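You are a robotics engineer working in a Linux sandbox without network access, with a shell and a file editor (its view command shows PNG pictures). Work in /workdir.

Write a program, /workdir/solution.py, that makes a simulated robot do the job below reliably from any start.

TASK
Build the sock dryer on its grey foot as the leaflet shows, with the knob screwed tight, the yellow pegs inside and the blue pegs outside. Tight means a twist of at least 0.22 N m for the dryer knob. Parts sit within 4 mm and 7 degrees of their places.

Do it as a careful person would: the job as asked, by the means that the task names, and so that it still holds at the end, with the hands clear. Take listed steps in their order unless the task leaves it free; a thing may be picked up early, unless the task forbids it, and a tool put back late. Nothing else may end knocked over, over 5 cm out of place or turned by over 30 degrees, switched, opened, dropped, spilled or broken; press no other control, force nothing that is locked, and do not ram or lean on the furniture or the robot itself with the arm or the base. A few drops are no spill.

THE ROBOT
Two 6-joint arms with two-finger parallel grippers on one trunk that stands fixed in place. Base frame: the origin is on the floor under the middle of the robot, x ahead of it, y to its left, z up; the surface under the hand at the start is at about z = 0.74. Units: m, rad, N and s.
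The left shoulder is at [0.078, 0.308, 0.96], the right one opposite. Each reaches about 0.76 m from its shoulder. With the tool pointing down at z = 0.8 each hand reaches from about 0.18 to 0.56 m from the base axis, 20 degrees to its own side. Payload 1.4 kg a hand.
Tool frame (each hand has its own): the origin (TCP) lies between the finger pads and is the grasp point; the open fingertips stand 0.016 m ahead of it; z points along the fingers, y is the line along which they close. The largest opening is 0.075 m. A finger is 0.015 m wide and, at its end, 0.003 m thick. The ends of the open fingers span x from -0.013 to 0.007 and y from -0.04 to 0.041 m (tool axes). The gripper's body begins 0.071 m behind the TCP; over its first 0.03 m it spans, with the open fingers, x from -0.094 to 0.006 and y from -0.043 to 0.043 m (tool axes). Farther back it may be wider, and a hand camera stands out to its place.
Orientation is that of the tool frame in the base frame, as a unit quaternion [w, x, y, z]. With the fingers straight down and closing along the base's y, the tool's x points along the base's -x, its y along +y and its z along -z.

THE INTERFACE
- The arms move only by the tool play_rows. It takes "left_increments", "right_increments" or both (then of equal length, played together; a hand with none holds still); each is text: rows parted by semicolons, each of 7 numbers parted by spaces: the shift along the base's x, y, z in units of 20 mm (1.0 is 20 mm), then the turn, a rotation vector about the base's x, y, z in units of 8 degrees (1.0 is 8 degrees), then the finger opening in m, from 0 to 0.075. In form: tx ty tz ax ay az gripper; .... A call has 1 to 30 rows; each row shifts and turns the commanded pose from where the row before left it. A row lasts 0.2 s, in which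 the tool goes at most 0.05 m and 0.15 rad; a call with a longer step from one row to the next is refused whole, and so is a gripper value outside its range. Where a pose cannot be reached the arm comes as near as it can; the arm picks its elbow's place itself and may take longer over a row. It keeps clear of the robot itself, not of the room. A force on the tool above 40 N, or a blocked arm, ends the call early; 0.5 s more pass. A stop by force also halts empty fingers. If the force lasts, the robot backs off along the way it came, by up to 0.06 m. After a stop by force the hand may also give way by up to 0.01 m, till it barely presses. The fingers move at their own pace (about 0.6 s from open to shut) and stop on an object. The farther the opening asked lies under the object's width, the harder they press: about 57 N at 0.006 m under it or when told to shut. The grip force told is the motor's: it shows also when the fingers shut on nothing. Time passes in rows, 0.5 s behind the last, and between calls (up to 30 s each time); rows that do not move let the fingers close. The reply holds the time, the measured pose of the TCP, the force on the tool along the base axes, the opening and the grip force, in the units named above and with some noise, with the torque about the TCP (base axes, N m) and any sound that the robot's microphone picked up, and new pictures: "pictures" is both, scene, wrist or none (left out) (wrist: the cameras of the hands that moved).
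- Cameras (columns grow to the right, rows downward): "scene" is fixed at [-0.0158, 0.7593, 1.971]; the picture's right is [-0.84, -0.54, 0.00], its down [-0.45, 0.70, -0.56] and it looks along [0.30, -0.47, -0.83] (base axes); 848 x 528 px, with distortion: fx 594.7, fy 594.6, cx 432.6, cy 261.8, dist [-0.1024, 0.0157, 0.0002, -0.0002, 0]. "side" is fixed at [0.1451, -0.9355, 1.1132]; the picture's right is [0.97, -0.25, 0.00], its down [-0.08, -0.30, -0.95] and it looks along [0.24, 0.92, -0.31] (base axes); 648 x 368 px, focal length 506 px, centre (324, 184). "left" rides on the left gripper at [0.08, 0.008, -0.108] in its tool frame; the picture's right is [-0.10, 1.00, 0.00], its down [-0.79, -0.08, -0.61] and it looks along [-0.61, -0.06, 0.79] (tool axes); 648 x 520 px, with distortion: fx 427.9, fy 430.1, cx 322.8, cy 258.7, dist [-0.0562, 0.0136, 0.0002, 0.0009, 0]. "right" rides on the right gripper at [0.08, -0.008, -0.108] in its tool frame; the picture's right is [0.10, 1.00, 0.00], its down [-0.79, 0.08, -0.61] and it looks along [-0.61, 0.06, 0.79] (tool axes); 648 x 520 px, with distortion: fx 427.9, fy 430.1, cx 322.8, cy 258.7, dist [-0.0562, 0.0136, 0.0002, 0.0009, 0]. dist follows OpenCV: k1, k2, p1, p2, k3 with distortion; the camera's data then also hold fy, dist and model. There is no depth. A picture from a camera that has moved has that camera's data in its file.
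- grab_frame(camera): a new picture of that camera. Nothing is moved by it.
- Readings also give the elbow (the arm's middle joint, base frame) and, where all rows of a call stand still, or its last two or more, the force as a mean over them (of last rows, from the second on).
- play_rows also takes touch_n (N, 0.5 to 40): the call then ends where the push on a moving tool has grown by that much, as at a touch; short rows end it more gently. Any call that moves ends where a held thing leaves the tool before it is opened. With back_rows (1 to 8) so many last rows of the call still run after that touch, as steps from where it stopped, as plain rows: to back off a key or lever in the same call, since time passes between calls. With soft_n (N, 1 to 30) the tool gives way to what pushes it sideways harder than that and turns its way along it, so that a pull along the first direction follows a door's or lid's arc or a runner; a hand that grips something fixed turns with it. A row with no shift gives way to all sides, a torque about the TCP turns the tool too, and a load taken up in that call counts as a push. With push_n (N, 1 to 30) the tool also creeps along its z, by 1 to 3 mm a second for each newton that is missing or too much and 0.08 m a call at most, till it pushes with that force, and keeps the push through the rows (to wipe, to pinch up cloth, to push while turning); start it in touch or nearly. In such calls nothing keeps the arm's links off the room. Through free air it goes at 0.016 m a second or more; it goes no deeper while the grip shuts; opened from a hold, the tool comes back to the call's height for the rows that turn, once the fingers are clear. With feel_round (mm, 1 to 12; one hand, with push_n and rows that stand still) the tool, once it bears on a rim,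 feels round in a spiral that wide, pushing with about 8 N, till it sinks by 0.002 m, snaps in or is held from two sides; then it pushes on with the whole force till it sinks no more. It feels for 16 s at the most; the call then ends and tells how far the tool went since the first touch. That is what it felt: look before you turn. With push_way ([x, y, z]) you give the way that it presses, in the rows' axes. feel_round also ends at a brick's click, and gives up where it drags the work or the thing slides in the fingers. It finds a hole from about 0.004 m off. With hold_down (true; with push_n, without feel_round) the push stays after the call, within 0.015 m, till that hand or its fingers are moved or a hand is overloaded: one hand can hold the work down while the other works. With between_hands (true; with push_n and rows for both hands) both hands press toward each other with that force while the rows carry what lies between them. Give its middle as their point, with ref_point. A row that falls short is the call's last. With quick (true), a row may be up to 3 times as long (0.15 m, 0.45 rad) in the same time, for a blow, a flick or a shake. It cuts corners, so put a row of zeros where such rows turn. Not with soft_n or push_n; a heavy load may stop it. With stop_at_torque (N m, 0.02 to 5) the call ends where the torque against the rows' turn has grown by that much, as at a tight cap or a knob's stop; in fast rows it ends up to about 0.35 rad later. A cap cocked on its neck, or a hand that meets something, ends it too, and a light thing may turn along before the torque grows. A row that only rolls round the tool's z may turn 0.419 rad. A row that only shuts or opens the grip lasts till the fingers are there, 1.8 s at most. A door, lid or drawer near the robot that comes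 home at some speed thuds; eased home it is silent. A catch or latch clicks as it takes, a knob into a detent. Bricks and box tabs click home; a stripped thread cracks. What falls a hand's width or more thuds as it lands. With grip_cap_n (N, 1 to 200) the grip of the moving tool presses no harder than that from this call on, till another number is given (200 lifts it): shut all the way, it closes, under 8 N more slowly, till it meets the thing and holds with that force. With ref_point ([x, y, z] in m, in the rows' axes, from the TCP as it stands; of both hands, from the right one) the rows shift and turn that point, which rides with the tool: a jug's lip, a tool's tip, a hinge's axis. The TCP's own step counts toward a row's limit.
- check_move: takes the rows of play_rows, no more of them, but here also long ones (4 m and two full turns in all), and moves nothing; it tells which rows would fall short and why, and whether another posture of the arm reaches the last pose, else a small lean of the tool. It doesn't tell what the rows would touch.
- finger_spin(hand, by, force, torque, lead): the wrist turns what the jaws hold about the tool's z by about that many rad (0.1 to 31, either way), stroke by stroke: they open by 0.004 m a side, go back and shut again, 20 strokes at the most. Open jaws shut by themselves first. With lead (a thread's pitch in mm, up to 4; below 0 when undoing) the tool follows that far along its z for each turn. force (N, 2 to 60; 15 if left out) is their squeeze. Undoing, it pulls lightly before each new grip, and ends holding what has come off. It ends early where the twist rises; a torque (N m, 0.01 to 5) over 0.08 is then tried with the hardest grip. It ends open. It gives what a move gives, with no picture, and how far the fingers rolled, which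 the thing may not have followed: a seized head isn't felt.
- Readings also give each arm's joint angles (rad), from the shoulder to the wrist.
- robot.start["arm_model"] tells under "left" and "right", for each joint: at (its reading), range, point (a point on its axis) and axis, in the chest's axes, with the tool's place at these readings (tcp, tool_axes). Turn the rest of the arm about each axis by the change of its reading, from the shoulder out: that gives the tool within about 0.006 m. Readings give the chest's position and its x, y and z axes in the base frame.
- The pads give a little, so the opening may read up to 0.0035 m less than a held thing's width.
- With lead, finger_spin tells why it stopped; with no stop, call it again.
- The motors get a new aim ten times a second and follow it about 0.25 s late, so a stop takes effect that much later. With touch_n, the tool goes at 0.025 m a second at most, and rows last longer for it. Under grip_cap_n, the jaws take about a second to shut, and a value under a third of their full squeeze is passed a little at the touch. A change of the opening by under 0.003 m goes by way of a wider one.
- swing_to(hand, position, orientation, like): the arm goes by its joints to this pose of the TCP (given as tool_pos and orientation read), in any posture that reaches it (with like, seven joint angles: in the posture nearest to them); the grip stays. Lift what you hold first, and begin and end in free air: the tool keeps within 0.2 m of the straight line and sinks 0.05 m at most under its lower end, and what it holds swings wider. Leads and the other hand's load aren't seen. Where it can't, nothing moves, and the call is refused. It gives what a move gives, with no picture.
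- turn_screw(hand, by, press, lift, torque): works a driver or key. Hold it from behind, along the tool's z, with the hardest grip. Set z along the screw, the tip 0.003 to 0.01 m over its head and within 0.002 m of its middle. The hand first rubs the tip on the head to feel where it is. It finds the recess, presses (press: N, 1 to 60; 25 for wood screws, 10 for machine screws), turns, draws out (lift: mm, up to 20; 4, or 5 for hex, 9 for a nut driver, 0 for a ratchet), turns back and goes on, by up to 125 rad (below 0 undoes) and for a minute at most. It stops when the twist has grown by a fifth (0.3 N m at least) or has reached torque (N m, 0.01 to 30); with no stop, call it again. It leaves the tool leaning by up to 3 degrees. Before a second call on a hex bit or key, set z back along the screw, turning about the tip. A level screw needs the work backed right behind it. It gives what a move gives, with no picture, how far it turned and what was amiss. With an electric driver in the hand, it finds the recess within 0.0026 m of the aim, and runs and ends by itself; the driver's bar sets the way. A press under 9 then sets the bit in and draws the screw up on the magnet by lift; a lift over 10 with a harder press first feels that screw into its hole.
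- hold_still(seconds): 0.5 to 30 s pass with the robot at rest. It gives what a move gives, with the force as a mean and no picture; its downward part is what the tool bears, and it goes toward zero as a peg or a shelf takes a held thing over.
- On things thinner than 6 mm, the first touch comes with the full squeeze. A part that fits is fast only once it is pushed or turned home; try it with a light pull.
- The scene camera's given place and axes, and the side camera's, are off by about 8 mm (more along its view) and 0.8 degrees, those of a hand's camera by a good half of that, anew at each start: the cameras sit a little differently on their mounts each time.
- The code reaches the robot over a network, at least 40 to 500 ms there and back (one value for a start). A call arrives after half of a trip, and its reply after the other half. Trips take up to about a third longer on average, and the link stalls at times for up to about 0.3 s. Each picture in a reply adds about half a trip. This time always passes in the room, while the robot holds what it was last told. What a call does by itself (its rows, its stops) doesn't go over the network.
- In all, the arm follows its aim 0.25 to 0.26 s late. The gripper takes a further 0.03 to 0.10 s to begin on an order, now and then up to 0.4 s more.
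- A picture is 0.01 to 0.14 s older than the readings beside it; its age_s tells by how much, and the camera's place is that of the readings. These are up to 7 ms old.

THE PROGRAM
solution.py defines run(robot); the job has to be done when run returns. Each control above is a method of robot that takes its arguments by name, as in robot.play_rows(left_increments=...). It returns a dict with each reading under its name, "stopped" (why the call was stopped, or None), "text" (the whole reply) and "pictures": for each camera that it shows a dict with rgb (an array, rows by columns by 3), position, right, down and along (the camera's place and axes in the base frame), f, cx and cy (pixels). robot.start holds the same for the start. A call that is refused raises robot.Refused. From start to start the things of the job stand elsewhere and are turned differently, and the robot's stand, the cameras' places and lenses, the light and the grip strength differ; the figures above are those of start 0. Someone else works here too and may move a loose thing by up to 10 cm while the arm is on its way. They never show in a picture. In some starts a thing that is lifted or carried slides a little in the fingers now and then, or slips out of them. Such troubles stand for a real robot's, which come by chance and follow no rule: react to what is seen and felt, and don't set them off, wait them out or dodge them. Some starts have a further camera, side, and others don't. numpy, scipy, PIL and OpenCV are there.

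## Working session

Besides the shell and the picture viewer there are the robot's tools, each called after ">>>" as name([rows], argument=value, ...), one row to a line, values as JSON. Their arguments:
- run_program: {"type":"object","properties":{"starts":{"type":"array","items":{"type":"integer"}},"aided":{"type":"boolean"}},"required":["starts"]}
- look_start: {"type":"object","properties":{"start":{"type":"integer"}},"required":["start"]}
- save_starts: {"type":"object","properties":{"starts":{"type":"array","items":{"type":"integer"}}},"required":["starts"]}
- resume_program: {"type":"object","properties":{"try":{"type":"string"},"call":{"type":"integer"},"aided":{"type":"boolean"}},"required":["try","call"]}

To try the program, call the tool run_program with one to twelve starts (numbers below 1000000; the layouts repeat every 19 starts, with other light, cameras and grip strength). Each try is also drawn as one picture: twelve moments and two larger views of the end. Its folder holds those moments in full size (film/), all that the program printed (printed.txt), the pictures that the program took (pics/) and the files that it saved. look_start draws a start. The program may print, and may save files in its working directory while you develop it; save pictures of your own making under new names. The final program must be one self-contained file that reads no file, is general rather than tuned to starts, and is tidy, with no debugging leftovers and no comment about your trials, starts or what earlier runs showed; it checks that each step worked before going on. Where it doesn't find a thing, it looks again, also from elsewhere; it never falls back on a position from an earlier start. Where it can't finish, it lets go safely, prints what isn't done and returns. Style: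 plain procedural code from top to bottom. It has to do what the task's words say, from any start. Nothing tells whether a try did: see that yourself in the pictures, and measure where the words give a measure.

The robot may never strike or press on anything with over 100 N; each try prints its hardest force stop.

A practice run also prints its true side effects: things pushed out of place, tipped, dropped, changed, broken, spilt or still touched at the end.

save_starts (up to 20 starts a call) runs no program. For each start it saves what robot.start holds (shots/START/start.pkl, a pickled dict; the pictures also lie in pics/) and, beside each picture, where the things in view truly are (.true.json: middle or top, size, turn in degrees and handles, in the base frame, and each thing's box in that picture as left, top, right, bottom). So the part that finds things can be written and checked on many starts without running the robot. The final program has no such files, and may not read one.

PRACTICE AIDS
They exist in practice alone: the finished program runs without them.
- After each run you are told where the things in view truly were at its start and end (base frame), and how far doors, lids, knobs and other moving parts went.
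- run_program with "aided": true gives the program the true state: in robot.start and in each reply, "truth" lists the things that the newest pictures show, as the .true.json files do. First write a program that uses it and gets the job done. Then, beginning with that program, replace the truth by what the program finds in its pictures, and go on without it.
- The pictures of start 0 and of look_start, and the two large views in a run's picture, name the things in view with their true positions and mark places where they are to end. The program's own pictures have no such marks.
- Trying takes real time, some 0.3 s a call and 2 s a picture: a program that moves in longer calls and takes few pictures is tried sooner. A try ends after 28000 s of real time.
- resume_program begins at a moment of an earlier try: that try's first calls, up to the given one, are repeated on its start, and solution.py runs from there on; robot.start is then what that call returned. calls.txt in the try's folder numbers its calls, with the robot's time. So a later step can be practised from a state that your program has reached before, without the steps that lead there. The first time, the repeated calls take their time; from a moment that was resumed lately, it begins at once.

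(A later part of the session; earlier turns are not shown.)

```bash
cd /workdir && sed -n 1,435p src/70_handle.py | grep -v '# DEBUG'
```

```text
# ---------------------------------------------------------------- taking things

IN_GRIP = [0.003, 0.0007, 0.003, 0.015, 0.1, 0.025]
SLID_IN_GRIP = [0.02, 0.0007, 0.02, 0.015, 0.7, 0.025]
BETWEEN_ARMS = np.repeat([0.004, 0.025], 3)
ARM_YAWS = np.arange(-8, 9, 2) * DEG
# Poses in which a part looks much the same.
TWINS = {kind: [shift(MODELS[kind]['middle'] * [1, 1, 0] + UP * height) @ turn(axis, np.pi)
                @ shift(MODELS[kind]['middle'] * [-1, -1, 0] - UP * height)
                for axis in axes]
         for kind, height, axes in (('arm', 0.005, (0, 1, 2)), ('hub', 0.011, (0,)), ('knob', 0.007, (0,)))}


def observe(pic, name, doubt=FINE, reach=0.008, guess=None):
    model, within = appearance(name)
    return track(pic, model, PARTS[name]['T'] if guess is None else guess, doubt, reach, within,
                 yaws=ARM_YAWS if name in fitted('arm') else (0,))


def look(hand):
    """A new picture; the things at rest in it refine the calibration."""
    pic = take_picture(hand)
    for name, part in PARTS.items():
        if part['mark'] and name != 'leaflet' and range_to(pic, middle_of(part)) < 0.45:
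            model, within = appearance(name)
            if best_views([pic], model, part['T'], within):
                found = observe(pic, name)
                if found['score'] > 0.62 and found['count'] > 40 and found['strain'] < 3:
                    add_sighting(pic, part['mark'], found)
    calibrate(1)
    return place_camera(pic)


def locate_in_fixture(pic, name):
    """Where a peg stands in the stand, or the post in its block."""
    part = PARTS[name]
    found = observe(pic, part['on'])
    if found['match'] > 0.45:
        set_pose(part['on'], found['T'])
    own = track(pic, HEADS.get(part['kind'], part['model']), part['T'], [0.001] * 3 + [0.015] * 3, 0.002,
                [name, part['on']])
    if found['match'] < 0.45 and own['match'] < 0.6:
        note(part['on'], find_again(*appearance(part['on']))[0], [])
        raise Trouble('the %s is not where it was' % part['on'])
    return own['T'] if own['match'] > 0.5 else part['T']


def refit(pic, name, found):
    """A long thing may have slid along itself or come to lean on something; the fit is begun from many poses."""
    sight, length = unit(middle_of(PARTS[name]) - pic['T'][:3, 3]), turn(2, long_heading(name))[:3, 0]
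    for doubt, distances in ((FINE, [0]), (LEANING, [-0.008, 0, 0.008])):
        other = max((observe(pic, name, doubt, guess=shift(far * sight + along * length) @ PARTS[name]['T'])
                     for far in distances for along in np.arange(-3, 4) * 0.015), key=lambda f: f['evidence'])
        if other['evidence'] > found['evidence'] + 15 and other['match'] > 0.75:
            found = other
    return found


def may_have_tipped(pic, name, found):
    """Whether another resting pose suits the picture better."""
    middle, part = middle_of(PARTS[name]), PARTS[name]
    place = shift([*middle[:2], level_at(middle)]) @ turn(2, long_heading(name))
    _, T, fits = identify([pic], part['model'], place, rests_of(part['kind']), leave_out=[name])
    return T is not None and fits[0][1]['score'] > found['score'] + 0.06 and fits[0][1]['evidence'] > found['evidence']


def study(name, *pictures):
    """Forgets where a thing lies and finds it afresh, beginning with a view of its whole place."""
    whole = picture_of(carry(PARTS[name]['T'], PARTS[name]['model']['edges'][::3, :3]), 0.24, 0.34, [name])
    lose(name)
    known = set(PARTS)
    look_for_lost([whole, *pictures])
    for new in set(PARTS) - known:
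        PARTS[new]['studied'] = True


def locate(pic, name):
    """Where a loose thing lies, from a close picture. If that is in doubt, the thing is found afresh."""
    part = PARTS[name]
    if part['on'] in FIXTURES:
        return locate_in_fixture(pic, name)
    guesses = [part['T'] @ turn(2, yaw * DEG) for yaw in ((0, 22, 45, 68) if name in ('foot', 'hub') else (0,))]
    doubt = FINE if part['mark'] else [0.006] * 3 + [0.1] * 3
    found = max((observe(pic, name, doubt, guess=T) for T in guesses), key=lambda f: f['evidence'])
    if found['score'] < 0.85 and not part['on'] and part['kind'] in LONG:
        found = refit(pic, name, found)
    doubtful = not part.pop('studied', False) and found['score'] < 0.85 and not part['on'] and (
        found['match'] < 0.68 or may_have_tipped(pic, name, found))
    if doubtful or found['score'] < 0.45 and found['match'] < 0.7:
        study(name, pic)
        raise Trouble('the %s is not where it was' % name)
    middle, seen = middle_of(part), inv(pic['T']) @ found['T']
    moved = error_about(middle, found['T'], part['T'])
    if not part['on'] and part['kind'] in MAY_LEAN and (norm(moved[3:5]) > 4 * DEG or abs(moved[2]) > 0.008):
        part.update(T=shift(UP * max(TABLE - lowest_point(name, found['T']), 0)) @ found['T'], mark=None)
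    elif not part['on'] and (norm(moved[:3]) > 0.004 or norm(moved[3:]) > 4 * DEG):
        turned = heading(found['T'] @ inv(part['T']))
        note(name, shift(middle + moved[:3] * [1, 1, 0]) @ turn(2, turned) @ shift(-middle) @ part['T'], [(pic, found)])
        calibrate()
    return place_camera(pic)['T'] @ seen


def find_again(model, names, enough=0.5):
    """Finds a thing that stands upright, first where it was and then round about; gives its pose and the picture."""
    before = shift(PARTS[names[0]]['T'][:3, 3]) @ turn(2, heading(PARTS[names[0]]['T']))
    rests = turn(2, np.arange(-42, 45, 6) * DEG)
    for far in (0.3, 0.4, 0.46):
        pic = picture_of(carry(before, model['edges'][::6, :3]), far - 0.08, far, names)
        support, T, _ = identify([pic], model, before, rests, False, names)
        if support <= enough and far > 0.35:
            support, T, _ = max((identify([pic], model, shift(0.06 * way) @ before, rests, True, names)
                                 for way in turns(8)[:, :3, 0]), key=lambda found: found[0])
        if support > enough:
            return T, pic
    raise Trouble('cannot see the ' + names[0])


def lose(name):
    STATE.update(lost=(name, PARTS[name]), lost_at=middle_of(PARTS[name]))
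    forget(name)


def look_in_hole(name, part, on, T, seat):
    """Looks whether a lost part sits in a hole; till the pictures tell, the hands keep clear as if it did."""
    heights = [0] if seat is None else np.arange(0, FITS[part['kind']][0], 0.012)
    last = NONE
    for _ in range(2):
        add_part(name, part['kind'], T, on)
        try:
            pic = picture_of(carry(T, part['model']['edges'][::3, :3]), 0.2, 0.32, [on, name],
                             liking=lambda sight: -0.3 * sight[:, 2] - np.abs(sight @ last))
        finally:
            forget(name)
        last = unit((T[:3, 3] - pic['T'][:3, 3]) * [1, 1, 0])
        found = max((track(pic, part['model'], T @ shift(UP * height), [0.004] * 3 + [0.03] * 3, 0.012)
                     for height in heights), key=lambda f: f['evidence'])
        if found['score'] > 0.6 and found['count'] > 15:
            add_part(name, part['kind'], found['T'], on)
            PARTS[name]['homes'] = part['homes']
            if seat is not None:
                PARTS[name]['place'] = (on, seat)
                if lowest_seen(pic, name, SEATED[part['kind']]) <= SEATED[part['kind']]:
                    PARTS[name].update(state='fitted', T=T)
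            return


def look_for_lost(pictures=()):
    """Looks for what is missing: first in the holes that the part lost last came from or was going to."""
    name, part = STATE['lost']
    for on, T, seat in part['homes'] if part else []:
        if on in PARTS and name not in PARTS and part['kind'] in missing():
            T = T if seat is None else PARTS[on]['T'] @ seat
            middle = carry(T, part['model']['middle'])
            if norm(middle - STATE['lost_at']) < 0.09 and is_vacant(part['kind'], middle):
                look_in_hole(name, part, on, T, seat)
    search(list(pictures), STATE['lost_at'])


def level_at(point):
    """The height of the table there, or of the dish's floor."""
    dish = PARTS['dish']['T'] if 'dish' in PARTS else shift(UP)
    inside = 0.02 < norm((point - dish[:3, 3])[:2]) < 0.11 and point[2] > dish[2, 3]
    return dish[2, 3] + 0.0032 if inside else TABLE


def long_heading(name):
    axis = PARTS[name]['T'][:3, 0 if PARTS[name]['kind'] in ('arm', 'hub', 'foot', 'knob', 'dish') else 2]
    return np.arctan2(axis[1], axis[0])


def close_on(hand, name, at, grip, width, awkward=False):
    """Goes from the standoff to the pose 'at', shuts the fingers and checks that they have the thing."""
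    H = HANDS[hand]
    stopped = slide_to(hand, at @ shift(-UP * 0.016))
    settle(hand, at @ shift(-UP * 0.016), 1.5 * MM, tries=2)
    stopped = stopped or slide_to(hand, at, 0.008, free=False)
    if not stopped and norm((tool(hand) - at)[:3, 3]) < 0.006:
        settle(hand, at, 1.1 * MM, tries=3)
        off = twist(inv(at) @ tool(hand))
        fingers(hand, 0)
        if -0.004 < H['width'] - width < 0.0025 or awkward and 0.006 < H['width'] < max(width + 0.003, 0.022):
            H.update(holds=name, held_width=H['width'], slips_at=0.004 if awkward else H['width'] - 0.005,
                     grasp=inv(grip @ delta(off * [1, 0, 1, 0, 1, 0])))
            part = PARTS[name]
            if part['state'] == 'loose':
                part['homes'] = [(part['on'], part['T'], None)]
            part.update(state='held', on=None, mark=None)
            take_reading(hand, H['motors'])
            return
    relax(hand, width + 2 * FINGER_GAP)
    slide_to(hand, tool(hand) @ shift(-UP * STANDOFF))
    raise Trouble('could not grip the ' + name)


def set_opening(hand, opening):
    if abs(HANDS[hand]['opening'] - opening) > 0.001:
        fingers(hand, opening)


def take(hand, name, number):
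    """Grips a thing at rest with the grip of that number."""
    part, table = PARTS[name], grips(PARTS[name]['kind'])
    grip, width = table['pose'][number], table['width'][number]
    planned = part['T']
    if HANDS[hand]['opening'] > width + 2 * FINGER_GAP:
        set_opening(hand, width + 2 * FINGER_GAP)
    travel(hand, planned @ grip @ shift(-UP * STANDOFF))
    set_opening(hand, width + 2 * FINGER_GAP)
    T = locate(look(hand), name)
    moved = error_about(middle_of(part), T, planned)
    if norm(moved[:2]) > 0.008 or abs(moved[2]) > 0.012 or norm(moved[3:]) > 9 * DEG:
        raise Trouble('the %s lies otherwise than thought' % name)
    set_pose(name, T)
    try:
        close_on(hand, name, T @ grip, grip, width, table['cost'][number] >= AWKWARD)
    except Trouble:
        part['failed'] = part['failed'] + 0.5 * (np.abs(table['pose'] - grip).max((1, 2)) < 0.2)
        raise


def take_up(hand, name, number):
    part, on = PARTS[name], PARTS[name]['on']
    take(hand, name, number)
    before = part['T']
    if 'place' in part:
        draw_out(hand, *part.pop('place'))
    else:
        slide_to(hand, lifted(name, on, tool(hand)), 0.008, free=False)
    if grips(part['kind'])['cost'][number] < AWKWARD:
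        see_held(take_picture(hand), True)
    risen = (part['T'] - before)[2, 3]
    if on == 'block' and risen < 0.034:
        slide_to(hand, shift(UP * (0.002 - risen)) @ tool(hand), 0.008, free=False)
        let_go(hand, 'loose', on, STANDOFF)
        set_pose(name, PARTS[on]['T'] @ POST_IN_BLOCK)
        raise Trouble('the post slid in the fingers before it was out of its block')


def suits_opening(post, gripper, width):
    """Whether fingers this far apart can hold a post in this pose: its neck is narrower than its shaft."""
    over_shoulder = carry(inv(post) @ gripper, np.outer([0.014, -0.005], UP))[:, 2].min() - 0.177
    return -0.005 < over_shoulder < 0.035 if width < 0.013 else over_shoulder < 0.005


def fit_held(pic, hand, may_be_twin):
    """Finds a thing in the fingers, with either camera; it may have slid or swung in them. None if out of sight."""
    H, own = HANDS[hand], pic['hand'] == hand
    gripper, part = pic['tool' if own else 'other_tool'], PARTS[H['holds']]
    model, guess, pad = part['model'], gripper @ H['grasp'], gripper @ shift(UP * 0.008)
    covers = covers_for(pic, carry(guess, model['middle']), model['size'], [H['holds']], 0)
    if len(outline(pic, model, guess, covers)[0]) < 20:
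        return None

    def best_near(T, swings, reach, doubt):
        swung = pad @ turn(1, np.multiply(swings, DEG)) @ inv(pad) @ T
        starts = scan(pic, model, swung, reach + 25 * (not own), covers)
        doubt = np.hypot(doubt, BETWEEN_ARMS * (not own))
        fits = [fit(pic, model, T, pad, doubt, covers, start, (8, 6, 4, 3, 2, 2)) for _, start in starts[:4]]
        return max([*fits, fit(pic, model, T, pad, doubt, covers)], key=lambda f: f['evidence'])

    found = best_near(guess, [0], 8, IN_GRIP)
    if found['match'] < 0.85:
        slid = best_near(guess, range(-45, 46, 5), 50, SLID_IN_GRIP)
        better = slid['evidence'] > found['evidence'] + 4 + 0.05 * found['count'] and slid['lead'] > found['lead'] + 3
        if better and slid['count'] > 15 and advantage(slid, found) > -2:
            found = slid
    rivals = [(T @ twin, [0], 8, IN_GRIP) for twin in TWINS.get(part['kind'], []) * may_be_twin
              for T in (guess, found.get('T', guess))]
    if part['kind'] == 'arm' and found['match'] < 0.7 and may_be_twin:
        rivals += [(guess @ shift([along, 0, 0]), [-10, -5, 0, 5, 10], 40, SLID_IN_GRIP)
                   for along in (-0.04, -0.02, 0.02, 0.04)]
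    if part['kind'] == 'post':   # only its shoulder shows how far it has slid along itself
        unslid = found.get('T', guess) @ shift(UP * (inv(found.get('T', guess)) @ guess)[2, 3])
        poses = [unslid @ shift(UP * along * MM) for along in (0, -4, 4, -8, 8, -12, 12, *range(-16, -61, -4))]
        rivals += [(T, [0], 5, IN_GRIP) for T in poses if suits_opening(T, gripper, H['width'])]
        if not suits_opening(found.get('T', guess), gripper, H['width']):
            found = dict(NO_FIT, T=guess)
    margin = 2 if part['kind'] == 'post' else 9
    for T, *search_range in rivals:
        if gap_to(gripper_balls(inv(T) @ gripper, H['width'] + 0.004), model, EYE) > -0.002:
            rival = best_near(T, *search_range)
            if rival['lead'] > max(found['lead'], 0) + margin and advantage(rival, found) > 0:
                found = rival
    return found


def see_held(pic, may_be_twin=False):
    """Measures how the thing sits in the fingers of the hand that took the picture."""
    H = HANDS[pic['hand']]
    found = fit_held(pic, pic['hand'], may_be_twin)
    if found is None:
        return NO_FIT
    if found['match'] < 0.4:
        raise Trouble('cannot see the %s in the fingers' % H['holds'])
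    H['grasp'] = inv(pic['tool']) @ found['T']
    PARTS[H['holds']]['T'] = found['T']
    return found


def let_go(hand, state, on=None, back=0.035):
    """Opens the fingers a little and draws them back."""
    H = HANDS[hand]
    relax(hand)
    PARTS[H['holds']].update(state=state, on=on)
    H.update(holds=None, place=None)
    fingers(hand, H['held_width'] + 0.0095)
    slide_to(hand, tool(hand) @ shift(-UP * back), 0.01)


def revise_grasp(hand, T):
    """Takes over what the other hand saw of a held thing, as far as flat fingers let a thing move."""
    H = HANDS[hand]
    grasps = [H['grasp'] @ twin for twin in [EYE, *TWINS.get(PARTS[H['holds']]['kind'], [])]]
    change, grasp = min(((twist(inv(tool(hand)) @ T @ inv(g)), g) for g in grasps), key=lambda c: norm(c[0][[3, 5]]))
    H['grasp'] = delta(change * [1, 0, 1, 0, 1, 0]) @ grasp


def hand_over(giver, goals):
    """Passes the held thing to the other hand, which grips it so that it can fit it."""
    H, taker = HANDS[giver], OTHER[giver]
    name = H['holds']
    table = grips(PARTS[name]['kind'])
    takes, costs = takers(taker, name, goals)
    number = None
    if len(takes):
        _, number, T = plan_meeting(name, giver, inv(H['grasp']), H['held_width'], takes, costs, 8)
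    if number is None:
        put_away(giver)
        raise Trouble('no way to hand the %s over' % name)
    grip, width = table['pose'][number], table['width'][number]
    travel(giver, T @ inv(H['grasp']))
    if HANDS[taker]['opening'] > width + 2 * FINGER_GAP:
        set_opening(taker, width + 2 * FINGER_GAP)
    see_held(take_picture(giver))
    travel(taker, PARTS[name]['T'] @ grip @ shift(-UP * STANDOFF))
    set_opening(taker, width + 2 * FINGER_GAP)
    found = fit_held(take_picture(taker), giver, True) or NO_FIT
    if found['match'] < 0.5:
        raise Trouble('the %s hand cannot see the %s' % (taker, name))
    at = found['T'] @ grip
    moved = twist(inv(PARTS[name]['T'] @ grip) @ at)
    roomy = gap_to_other_hand(taker, gripper_balls(at, width + 2 * FINGER_GAP)) > 0.006
    if norm(moved[:3]) > (0.017 if roomy else 0.011) or norm(moved[3:]) > (8 if roomy else 6) * DEG:
        revise_grasp(giver, found['T'])
        raise Trouble('the %s sits otherwise in the fingers than thought' % name)
    if norm(moved[:2]) > 0.007:
        slide_to(taker, at @ shift(-UP * STANDOFF))
    close_on(taker, name, at, grip, width)
    H['holds'] = None
    fingers(giver, H['held_width'] + 2 * FINGER_GAP)
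    slide_to(giver, tool(giver) @ shift(-UP * STANDOFF))
    see_held(take_picture(taker), True)
    return taker


# ---------------------------------------------------------------- fitting things

FIRST_DOUBT = np.diag(np.array([0.005, 0.005, 0.003, 0.015, 0.015, 0.06]) ** 2)
DRIFT = np.diag(np.repeat([0.0005, 0.003], 3) ** 2)
ARM_PLAY = np.diag(np.array([0.0005, 0.0005, 0.0008, 0.03, 0.03, 0.05]) ** 2)


def spread_at(found, spread, point):
    """The uncertainty of a fit, as shift and turn about the point in base axes."""
    R, arm = found['axes'][:3, :3], point - found['axes'][:3, 3]
    move = np.block([[R, np.cross(R.T, arm).T], [0 * R, R]])
    return move @ spread @ move.T


def tip_of(name):
    return carry(PARTS[name]['T'], FITS[PARTS[name]['kind']][1])


def sight_on(pic, on, change, tip):
    """How far a thing is from where it is thought to be (about the point tip), and the spread of that.
    The hub's arms tell of it too."""
    weights, errors = [], []
    for name in [on] + fitted('arm') * (on == 'hub'):
        aim = observe(pic, name, [0.005, 0.005, 0.002 + 0.002 * (name != on), 0.02, 0.02, 0.06], 0.009,
                      change @ PARTS[name]['T'])
        if aim['match'] > 0.55 and aim['count'] > (18 if name == on else 30):
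            play = spread_at(dict(axes=PARTS[name]['T']), ARM_PLAY * (name != on), tip)
            weights.append(np.linalg.inv(spread_at(aim, np.linalg.inv(aim['information']), tip) + play))
            errors.append(error_about(tip, inv(change) @ aim['unbiased'], PARTS[name]['T']))
    if not weights:
        return None, None
    spread = np.linalg.inv(sum(weights))
    return spread @ sum(w @ e for w, e in zip(weights, errors)), spread


def align(hand, on, pic):
    """Corrects the pose of the thing 'on' relative to the held one; tells whether the picture shows both."""
    name = HANDS[hand]['holds']
    before = tip_of(name)
    held = see_held(pic) if pic['hand'] == hand else observe(pic, name, [0.004] * 3 + [0.015] * 3, 0.01)
    if held['match'] < 0.5:
        return False
    tip = tip_of(name)
    sight = unit(tip - pic['T'][:3, 3])
    # A picture tells little about distance, unless the thing has plainly slid.
    nearer = sight * (sight @ (tip - before))
    set_pose(on, shift(nearer) @ PARTS[on]['T'])
    STATE['doubt'][:3, :3] += np.outer(sight, sight) * norm(tip - before - 0.5 * nearer) ** 2
    error, spread = sight_on(pic, on, held['T'] @ inv(PARTS[name]['T']), tip)
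    if error is None:
        return False
    noise = np.diag(np.repeat([0.15 * MM, 0.006], 3) ** 2) + spread + spread_at(held, held['spread'], tip)
    noise[:3, :3] += np.outer(sight, sight) * (3 * MM if name == 'knob' else 1.5 * MM) ** 2
    doubt = STATE['doubt'] + DRIFT
    gain = doubt @ np.linalg.inv(doubt + noise)
    step = gain @ error
    set_pose(on, shift(tip) @ delta(step) @ shift(-tip) @ PARTS[on]['T'])
    STATE.update(doubt=doubt - gain @ doubt, last_sight=unit(sight * [1, 1, 0]))
    return True


def watch(hand, on, mouth):
    """A picture of the place where the held thing goes in, by the other hand and from a new side."""
    name = HANDS[hand]['holds']
    points = np.vstack([carry(PARTS[n]['T'], PARTS[n]['model']['edges'][:, :3]) for n in (name, on)])
    points = points[np.argsort(norm(points - mouth))[:160:2]]
    return picture_of(points, 0.16, 0.28, [name, on],
                      liking=lambda sight: -np.abs(sight @ STATE['last_sight']) - 1.5 * np.abs(sight[:, 2] + 0.6))
```

```bash
cd /workdir && sed -n 436,830p src/70_handle.py | grep -v '# DEBUG'
```

```text
def press(hand, goals, forces, step=0.003):
    """Aims the soft arm through poses that may lie inside what it meets; its load's tip pushes with these forces."""
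    tip, path = tip_of(HANDS[hand]['holds']), []
    leads = [lead_for(hand, force, tip) for force in forces]
    for a, b, before, lead in zip([tool(hand), *goals], goals, [0 * leads[0], *leads], leads):
        leg = straight(hand, b, a, step)
        if slack(leg).min() < -0.02:
            raise Trouble('out of reach')
        path += list((leg + np.linspace(before, lead, len(leg)))[1:])
    make_way(hand, path)
    if follow({hand: [*path, path[-1]]}, free=False) == FELL_SHORT and not HANDS[OTHER[hand]]['holds']:
        park(OTHER[hand])


def choose_place(hand):
    """The free place that the hand can best reach with its present grip, or None."""
    H = HANDS[hand]
    kind, grip = PARTS[H['holds']]['kind'], inv(H['grasp'])
    table = grips(kind)
    if not np.isfinite(table['placing'][np.abs(table['pose'] - grip)[:, :3].dot([1, 1, 1, 20]).sum(1).argmin()]):
        return None
    widths = np.array([H['held_width']])
    costs = placing_costs(hand, H['holds'], grip[None], widths, np.zeros(1), goals_for(kind), least=-0.001)[0]
    return places_for(kind)[costs.argmin()] if np.isfinite(costs.min()) else None


def over_place(hand, on, seat, height, aside=(0, 0), tilt=(0, 0, 0)):
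    """The tool's pose when the held thing is this far from its place, and turned about its tip (base axes)."""
    H = HANDS[hand]
    home = PARTS[on]['T'] @ seat
    tip = carry(home, FITS[PARTS[H['holds']]['kind']][1])
    return shift(tip + home[:3, 2] * height) @ delta([*aside[:2], 0, *tilt]) @ shift(-tip) @ home @ inv(H['grasp'])


def off_place(name, on, seat):
    """How far a thing's tip is from its place, in the place's axes."""
    return carry(inv(PARTS[on]['T'] @ seat), tip_of(name)) - FITS[PARTS[name]['kind']][1]


def line_up(hand, on, seat, thorough):
    """Looks at the held thing and its place; the other hand looks too if the holder can't see both, or if asked.
    Tells whether the last look showed both."""
    depth, tip, _ = FITS[PARTS[HANDS[hand]['holds']]['kind']]
    seen = align(hand, on, take_picture(hand)) and not thorough
    for _ in range(2):
        seen = seen or align(hand, on, watch(hand, on, carry(PARTS[on]['T'] @ seat, UP * depth + tip)))
    return seen


EDGE_FIRST = dict(dish=-8 * DEG, post=7 * DEG, yellow=10 * DEG, blue=10 * DEG)
FIRST_DEPTH = dict(dish=0.008, post=0.0085, hub=0.009, arm=0.009, knob=0.009, yellow=0.011, blue=0.011)
FALL_HOME = ('dish', 'post', 'hub')
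# How high over its place a part may look and still count as fitted; the knob is screwed down afterwards.
SEATED = dict(dish=0.0055, post=0.007, hub=0.0055, arm=0.0055, knob=0.012, yellow=0.0035, blue=0.0035)


def work(hand, on, seat, steps, pace=0.003):
    """Each step gives the tip's height over its place, its shift aside, its tilt and its push."""
    press(hand, [over_place(hand, on, seat, *step[:3]) for step in steps], [step[3] for step in steps], pace)
    return off_place(HANDS[hand]['holds'], on, seat)[2]


def poise(hand, goal):
    """Brings the held thing's tip to rest at the goal."""
    H = HANDS[hand]
    tip = carry(H['grasp'], FITS[PARTS[H['holds']]['kind']][1])
    slide_to(hand, goal, 0.006)
    settle(hand, goal, 0.55 * MM + 0.003 * norm(tip), tip, 4)


def goes_in(hand, on, seat):
    """Aims the held thing a little way into its place; the soft arm gives way if it doesn't go in."""
    name = HANDS[hand]['holds']
    height = FITS[PARTS[name]['kind']][0] - FIRST_DEPTH[PARTS[name]['kind']]
    if off_place(name, on, seat)[2] > height + 0.0035:
        work(hand, on, seat, [(height, NONE, NONE, NONE)])
    off = off_place(name, on, seat)
    return off[2] < height + 0.0035 and norm(off[:2]) < 0.012


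def peck(hand, on, seat):
    """Lowers the held thing straight onto its place; tells whether it goes in."""
    H = HANDS[hand]
    name = H['holds']
    depth = FITS[PARTS[name]['kind']][0]
    poise(hand, over_place(hand, on, seat, depth + 0.003))
    early = off_place(name, on, seat)[2] - depth
    if early > 0.01:
        H['grasp'] = H['grasp'] @ shift(-UP * early)
        relax(hand)
        raise Trouble('the %s touches sooner than thought' % name)
    return goes_in(hand, on, seat)


def draw_in(hand, on, seat, mouth, way):
    """A blunt thing goes in edge first: it is tilted, drawn over the mouth and set upright.
    Tells whether it may have caught."""
    name = HANDS[hand]['holds']
    tilt = EDGE_FIRST[PARTS[name]['kind']] * np.cross(UP, way)
    poise(hand, over_place(hand, on, seat, mouth + 0.003, -0.0045 * way, tilt))
    work(hand, on, seat, [(mouth - 0.001, -0.0045 * way, tilt, -0.6 * UP),
                          (mouth - 0.001, -0.004 * way, tilt, way - 0.6 * UP),
                          (mouth - 0.002, 0.005 * way, tilt, 2 * way - 0.6 * UP)], 0.0015)
    if PARTS[name]['kind'] in HEADS and norm(off_place(name, on, seat)[:2]) > 0.018:
        return False
    work(hand, on, seat, [(mouth - 0.002, 0.003 * way, tilt, way - 2 * UP),
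                          (mouth - 0.004, 0.002 * way, 0.5 * tilt, 0.5 * way - 2.5 * UP),
                          (mouth - 0.006, NONE, NONE, -2.5 * UP)])
    return True


def sway(hand, on, seat, height, down, sideways, tilt, twisting):
    """Bears down on the held thing while pushing and tilting it all round and turning it to and fro."""
    angles = np.linspace(0, 4 * np.pi, 25)
    ways = np.sqrt(np.sin(angles / 4).clip(0))[:, None] * turn(2, angles)[:, :3, 0]
    tilts = tilt * np.cross(UP, ways) + UP * (twisting * norm(ways) * np.sin(1.5 * angles))[:, None]
    steps = [(height, NONE, turned, sideways * way - down * UP) for turned, way in zip(tilts, ways)]
    return work(hand, on, seat, steps, 0.007)


def enter_place(hand, on, seat, attempt):
    """One attempt to get the held thing's tip into its place."""
    if peck(hand, on, seat):
        return True
    name = HANDS[hand]['holds']
    kind = PARTS[name]['kind']
    mouth = max(off_place(name, on, seat)[2], FITS[kind][0] - 0.0025)
    if kind in EDGE_FIRST and (kind != 'post' or attempt % 2):
        way = (PARTS[on]['T'] @ seat @ turn(2, np.pi / 2 + attempt * (np.pi if kind in HEADS else 2.4)))[:3, 0]
        if not draw_in(hand, on, seat, mouth, way):
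            return False
        if goes_in(hand, on, seat):
            return True
    sway(hand, on, seat, off_place(name, on, seat)[2] - 0.001, 2, 1.1 if kind == 'post' else 1.6, 0, 3 * DEG)
    return goes_in(hand, on, seat)


def beside_slot(pic, name, on, seat):
    """Whether the picture shows a held peg beside its arm, and not in the slot."""
    across = (PARTS[on]['T'] @ seat)[:3, 1]
    arm = max((observe(pic, on, [0.005, 0.005, 0.003, 0.02, 0.02, 0.06], 0.009, shift(across * aside) @ PARTS[on]['T'])
               for aside in (0, -0.008, 0.008)), key=lambda f: f['evidence'])
    return arm['match'] > 0.7 and arm['count'] > 40 and norm((inv(arm['T'] @ seat) @ PARTS[name]['T'])[:2, 3]) > 0.009


def push_home(hand, on, seat):
    """Pushes a thing that has entered its place down and rocks it on where it sticks; tells whether it is home."""
    name = HANDS[hand]['holds']
    depth = FITS[PARTS[name]['kind']][0]
    set_pose(on, shift((PARTS[on]['T'] @ seat)[:3, :3] @ (off_place(name, on, seat) * [0.7, 0.7, 0])) @ PARTS[on]['T'])
    height = work(hand, on, seat, [(0, NONE, NONE, -1.5 * UP)], 0.004)
    for force in (3, 3, 4, 4, 6, 8):
        before = height
        if height > 0.0012:
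            height = sway(hand, on, seat, max(height - 0.006, -0.001), force, 0.4, 2 * DEG, 1.5 * DEG)
        if height < 0.004 or before - height < 0.001:
            relax(hand)
            pic = take_picture(hand)
            align(hand, on, pic)
            if PARTS[name]['kind'] in HEADS and beside_slot(pic, name, on, seat):
                return False
            *aside, height = off_place(name, on, seat)
            if height < -0.009 or norm(aside) > 0.012:
                return False
            if height < (0.0045 if name in FALL_HOME else 0.0028):
                return True
            if height > depth - 0.012 and (norm(aside) > 0.004 or force > 3):
                return False
    return name in FALL_HOME and height < 0.012 and norm(off_place(name, on, seat)[:2]) < 0.008


def put_in(hand, on, seat):
    """Brings the held thing over its place, lines it up by sight and lowers it till it is home."""
    H = HANDS[hand]
    name = H['holds']
    depth, tip, _ = FITS[PARTS[name]['kind']]
    mouth = carry(seat, UP * depth + tip)
    set_pose(on, shift(carry(PARTS[on]['T'], mouth)) @ turn(2, heading(PARTS[on]['T'])) @ shift(-mouth))
    PARTS[name]['homes'][1:] = [(on, PARTS[on]['T'] @ seat, seat)]
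    STATE.update(doubt=FIRST_DOUBT.copy(), last_sight=NONE)
    travel(hand, over_place(hand, on, seat, depth + HOVER))
    if name == 'dish':
        see_held(take_picture(hand))
    elif not line_up(hand, on, seat, False):
        find_dryer()
        raise Trouble('the place of the %s is not where it was' % name)
    H['place'], free_sag = (on, seat), H['sag']
    for attempt in range(3 if name == 'dish' else 5):
        if slack(joints_for(hand, over_place(hand, on, seat, depth + 0.005))) < 0.04:
            raise Trouble('the %s has shifted in the fingers' % name)
        if name != 'dish':
            slide_to(hand, over_place(hand, on, seat, depth + 0.005), 0.006)
            if not line_up(hand, on, seat, name in ('post', 'knob') or attempt > 0) and attempt > 0:
                break
        if name == 'knob':
            home = catch_thread(hand, on, seat, attempt)
        else:
            home = enter_place(hand, on, seat, attempt) and push_home(hand, on, seat)
        if home:
            return
        H['sag'] = free_sag
        draw_out(hand, on, seat)
    H['place'] = None
    if name != 'dish':
        find_dryer()
    raise Trouble('the %s does not go in' % name)


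def draw_out(hand, on, seat):
    """Lifts the held thing clear of its place; it is rocked meanwhile, so that it doesn't take the dryer along."""
    name = HANDS[hand]['holds']
    depth = FITS[PARTS[name]['kind']][0]
    for _ in range(4):
        height = off_place(name, on, seat)[2]
        if height < depth + 0.004:
            heights = np.linspace(height, depth + 0.009, int((depth + 0.009 - height) / 0.002) + 2)[1:]
            work(hand, on, seat, [(h, NONE, 1.5 * DEG * (h < depth) * turn(2, k)[:3, 0], NONE)
                                  for k, h in enumerate(heights)], 0.007)


def seen_height(pic, name):
    """How far over its place the picture puts a fitted thing; infinite if it doesn't show both."""
    part = PARTS[name]
    on, seat = part['place']
    doubt = [0.004] * 3 + [0.02, 0.02, 0.05]
    if name == 'post':   # little of the foot shows, so its dish is fitted with it
        both = joined(MODELS[on], [(MODELS['dish'], PARTS['dish']['place'][1])])
        under = track(pic, both, PARTS[on]['T'], doubt, 0.018, [on, 'dish'])
    else:
        under = observe(pic, on, doubt)
    if under['match'] < 0.55 or under['count'] < (80 if name == 'post' else 18):
        return np.inf
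    place = under['T'] @ seat
    play = 0.05 if part['kind'] == 'arm' else 0.02
    found = track(pic, part['model'], place, [0.0007, 0.0007, 0.006, play, play, 0.05], 0.006, [name], place[:3, 3])
    return (inv(place) @ found['T'])[2, 3] if found['match'] + found['score'] > 1 else np.inf


def lowest_seen(pic, name, enough):
    """The least height over its place that pictures give for a fitted thing.
    It looks from new sides till that is low enough."""
    names = [name, PARTS[name]['on']]
    points = np.vstack([carry(PARTS[n]['T'], PARTS[n]['model']['edges'][::5, :3]) for n in names])
    far = 0.4 if name in FALL_HOME else 0.3
    height = seen_height(pic, name)
    for _ in range(3):
        if height > enough:
            last = unit((middle_of(PARTS[name]) - pic['T'][:3, 3]) * [1, 1, 0])
            pic = picture_of(points, far - 0.1, far, names,
                             liking=lambda sight: -np.abs(sight[:, 2] + 0.6) - 0.6 * np.abs(sight @ last))
            height = min(height, seen_height(pic, name))
    return height


def with_fitted(name):
    """The drawing of a thing with all that is fitted on it, and their names."""
    others = [(*with_fitted(other), part['place'][1])
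              for other, part in PARTS.items() if part['state'] == 'fitted' and part['on'] == name]
    model = HEADS.get(PARTS[name]['kind'], PARTS[name]['model'])
    return joined(model, [(other, seat) for other, _,
                          seat in others]), [name] + [n for _, names, _ in others for n in names]


def restack(root, T):
    """Gives a thing this pose, and all that is fitted on it their seats."""
    set_pose(root, T)
    for name in with_fitted(root)[1][1:]:
        on, seat = PARTS[name]['place']
        set_pose(name, PARTS[on]['T'] @ seat)


def find_dryer():
    """Finds the dryer anew by its uppermost parts; gives the picture. Each arm has some play of its own."""
    restack('foot', (PARTS['foot']['mark'] or PARTS['foot'])['T'])
    root = 'hub' if fitted('hub') else 'post' if fitted('post') else 'foot'
    model, names = with_fitted(root)
    T, pic = find_again(model, names, 0.5 - 0.04 * len(fitted('arm')))
    before = shift(PARTS[root]['T'][:3, 3]) @ turn(2, heading(PARTS[root]['T']))
    # A flat view doesn't show how the socket is turned.
    if root == 'foot' and unit(carry(T, UP * 0.05) - pic['T'][:3, 3])[2] > -0.5:
        T = T @ turn(2, heading(before) - heading(T))
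    if norm((T - before)[:2, 3]) > 0.008 or root == 'foot':
        note('foot', T @ inv(before) @ PARTS['foot']['T'], [])
    restack(root, T)
    for name in fitted('arm'):
        found = track(pic, with_fitted(name)[0], PARTS[name]['T'], [0.005] * 3 + [0.03, 0.03, 0.06], 0.008, names)
        if found['match'] > 0.55:
            set_pose(name, PARTS[name]['T'] @ turn(2, heading(inv(PARTS[name]['T']) @ found['T'])))
    return pic


# ---------------------------------------------------------------- the knob

TIGHT = 0.45   # as the motors read it: the 0.22 N m that is asked for, the joints' own friction and a reserve


def round_the_stud(hand, axis, grip, angles, height):
    """Joint angles with which the leaning hand goes clockwise round the stud."""
    return joints_for(hand, axis @ shift(UP * height) @ turn(2, -np.asarray(angles)) @ grip)


def catch_thread(hand, on, seat, attempt):
    """Sets the knob on the stud and gives it its first stroke; tells whether it then sits there."""
    H = HANDS[hand]
    park(OTHER[hand])
    away = unit((tip_of('knob') - carry(tool(hand), H['mount'][:3, 3])) * [1, 1, 0])
    set_pose(on, shift(away * (0, 0, -2, 2, 0)[attempt] * MM) @ PARTS[on]['T'])
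    peck(hand, on, seat)
    follow({hand: round_the_stud(hand, PARTS[on]['T'] @ seat, inv(H['grasp']),
                                 np.linspace(0, STROKE, 24)[[*range(1, 24), 23]], 0)}, free=False)
    relax(hand)
    STATE['doubt'] = FIRST_DOUBT.copy()
    seen = line_up(hand, on, seat, False)
    if 0.002 < norm(off_place('knob', on, seat)[:2]) < 0.006:
        align(hand, on, watch(hand, on, tip_of('knob')))
    off = off_place('knob', on, seat)
    return seen and norm(off[:2]) < 0.003 and off[2] < 0.011


def twist_on_knob(hand, axis):
    """The twist against turning clockwise that the motors read."""
    reply = STATE['reply']
    return (reply[hand + '_torque']
            + np.cross(tool(hand)[:3, 3] - axis[:3, 3], reply[hand + '_ft_force'])) @ axis[:3, 2]


def lean_on_knob(hand, axis, grip):
    """Leads the soft wrist farther and farther round till the twist is reached; gives the twist."""
    for lead in np.arange(0.06, 0.21, 0.015):
        turned = -heading(inv(axis) @ tool(hand) @ inv(grip))
        follow({hand: round_the_stud(hand, axis, grip, [turned + lead] * 3, -0.002)}, free=False)
        if twist_on_knob(hand, axis) > TIGHT:
            break
    return twist_on_knob(hand, axis)


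def tighten():
    """Turns the knob down stroke by stroke till it holds the twist."""
    table, knob = grips('knob'), PARTS['knob']
    some = np.nonzero(np.isfinite(table['placing']))[0]
    costs = {hand: placing_costs(hand, 'knob', table['pose'][some], table['width'][some] + 0.006,
                                 (table['cost'] + table['placing'])[some],
                                 [knob['T']])[:, 0] for hand in SIDE}
    hand = min(SIDE, key=lambda h: costs[h].min() + 0.5 * parked(h))
    if not np.isfinite(costs[hand].min()):
        raise Trouble('cannot reach the knob')
    grip, opening = table['pose'][some[costs[hand].argmin()]], table['width'][0] + 0.014
    park(OTHER[hand])
    set_opening(hand, opening)
    travel(hand, knob['T'] @ grip @ shift(-UP * STANDOFF))
    found = observe(take_picture(hand), 'hub', [0.004] * 3 + [0.015, 0.015, 0.06])
    if found['match'] < 0.5:
        find_dryer()
        raise Trouble('cannot see the hub')
    set_pose('hub', shift(found['T'][:3, 3]) @ turn(2, heading(found['T'])))
    axis, twists = knob['T'], [0]
    slide_to(hand, axis @ shift(UP * 0.003) @ grip, free=False)
    for _ in range(30):
        fingers(hand, 0)
        if HANDS[hand]['width'] < 0.033:
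            lose('knob')
            raise Trouble('the knob has left the stud')
        path = round_the_stud(hand, axis, grip, np.linspace(0, STROKE, 22)[[*range(1, 22), 21]], -0.003)
        if follow({hand: path}, free=False, stop_at_torque=0.3):
            twists.append(lean_on_knob(hand, axis, grip))
        turned = -heading(inv(axis) @ tool(hand) @ inv(grip))
        relax(hand, opening)
        if twists[-1] > TIGHT or sum(t > 0.75 * TIGHT for t in twists) >= 3:
            break
        follow({hand: paced(hand, round_the_stud(hand, axis, grip, np.linspace(turned, 0, 12), 0.002))})
    slide_to(hand, tool(hand) @ shift(-UP * STANDOFF))
    height = lowest_seen(take_picture(hand), 'knob', 0.0035)
    find_dryer()
    if max(twists) < 0.75 * TIGHT and 0.006 < height < np.inf:
        knob.update(state='loose', T=knob['T'] @ shift(UP * height))
        raise Trouble('the knob has not caught the thread')
    if max(twists) < 0.75 * TIGHT or height > 0.0035:
        raise Trouble('the knob is not tight yet')
    knob['twist'] = max(twists)
```

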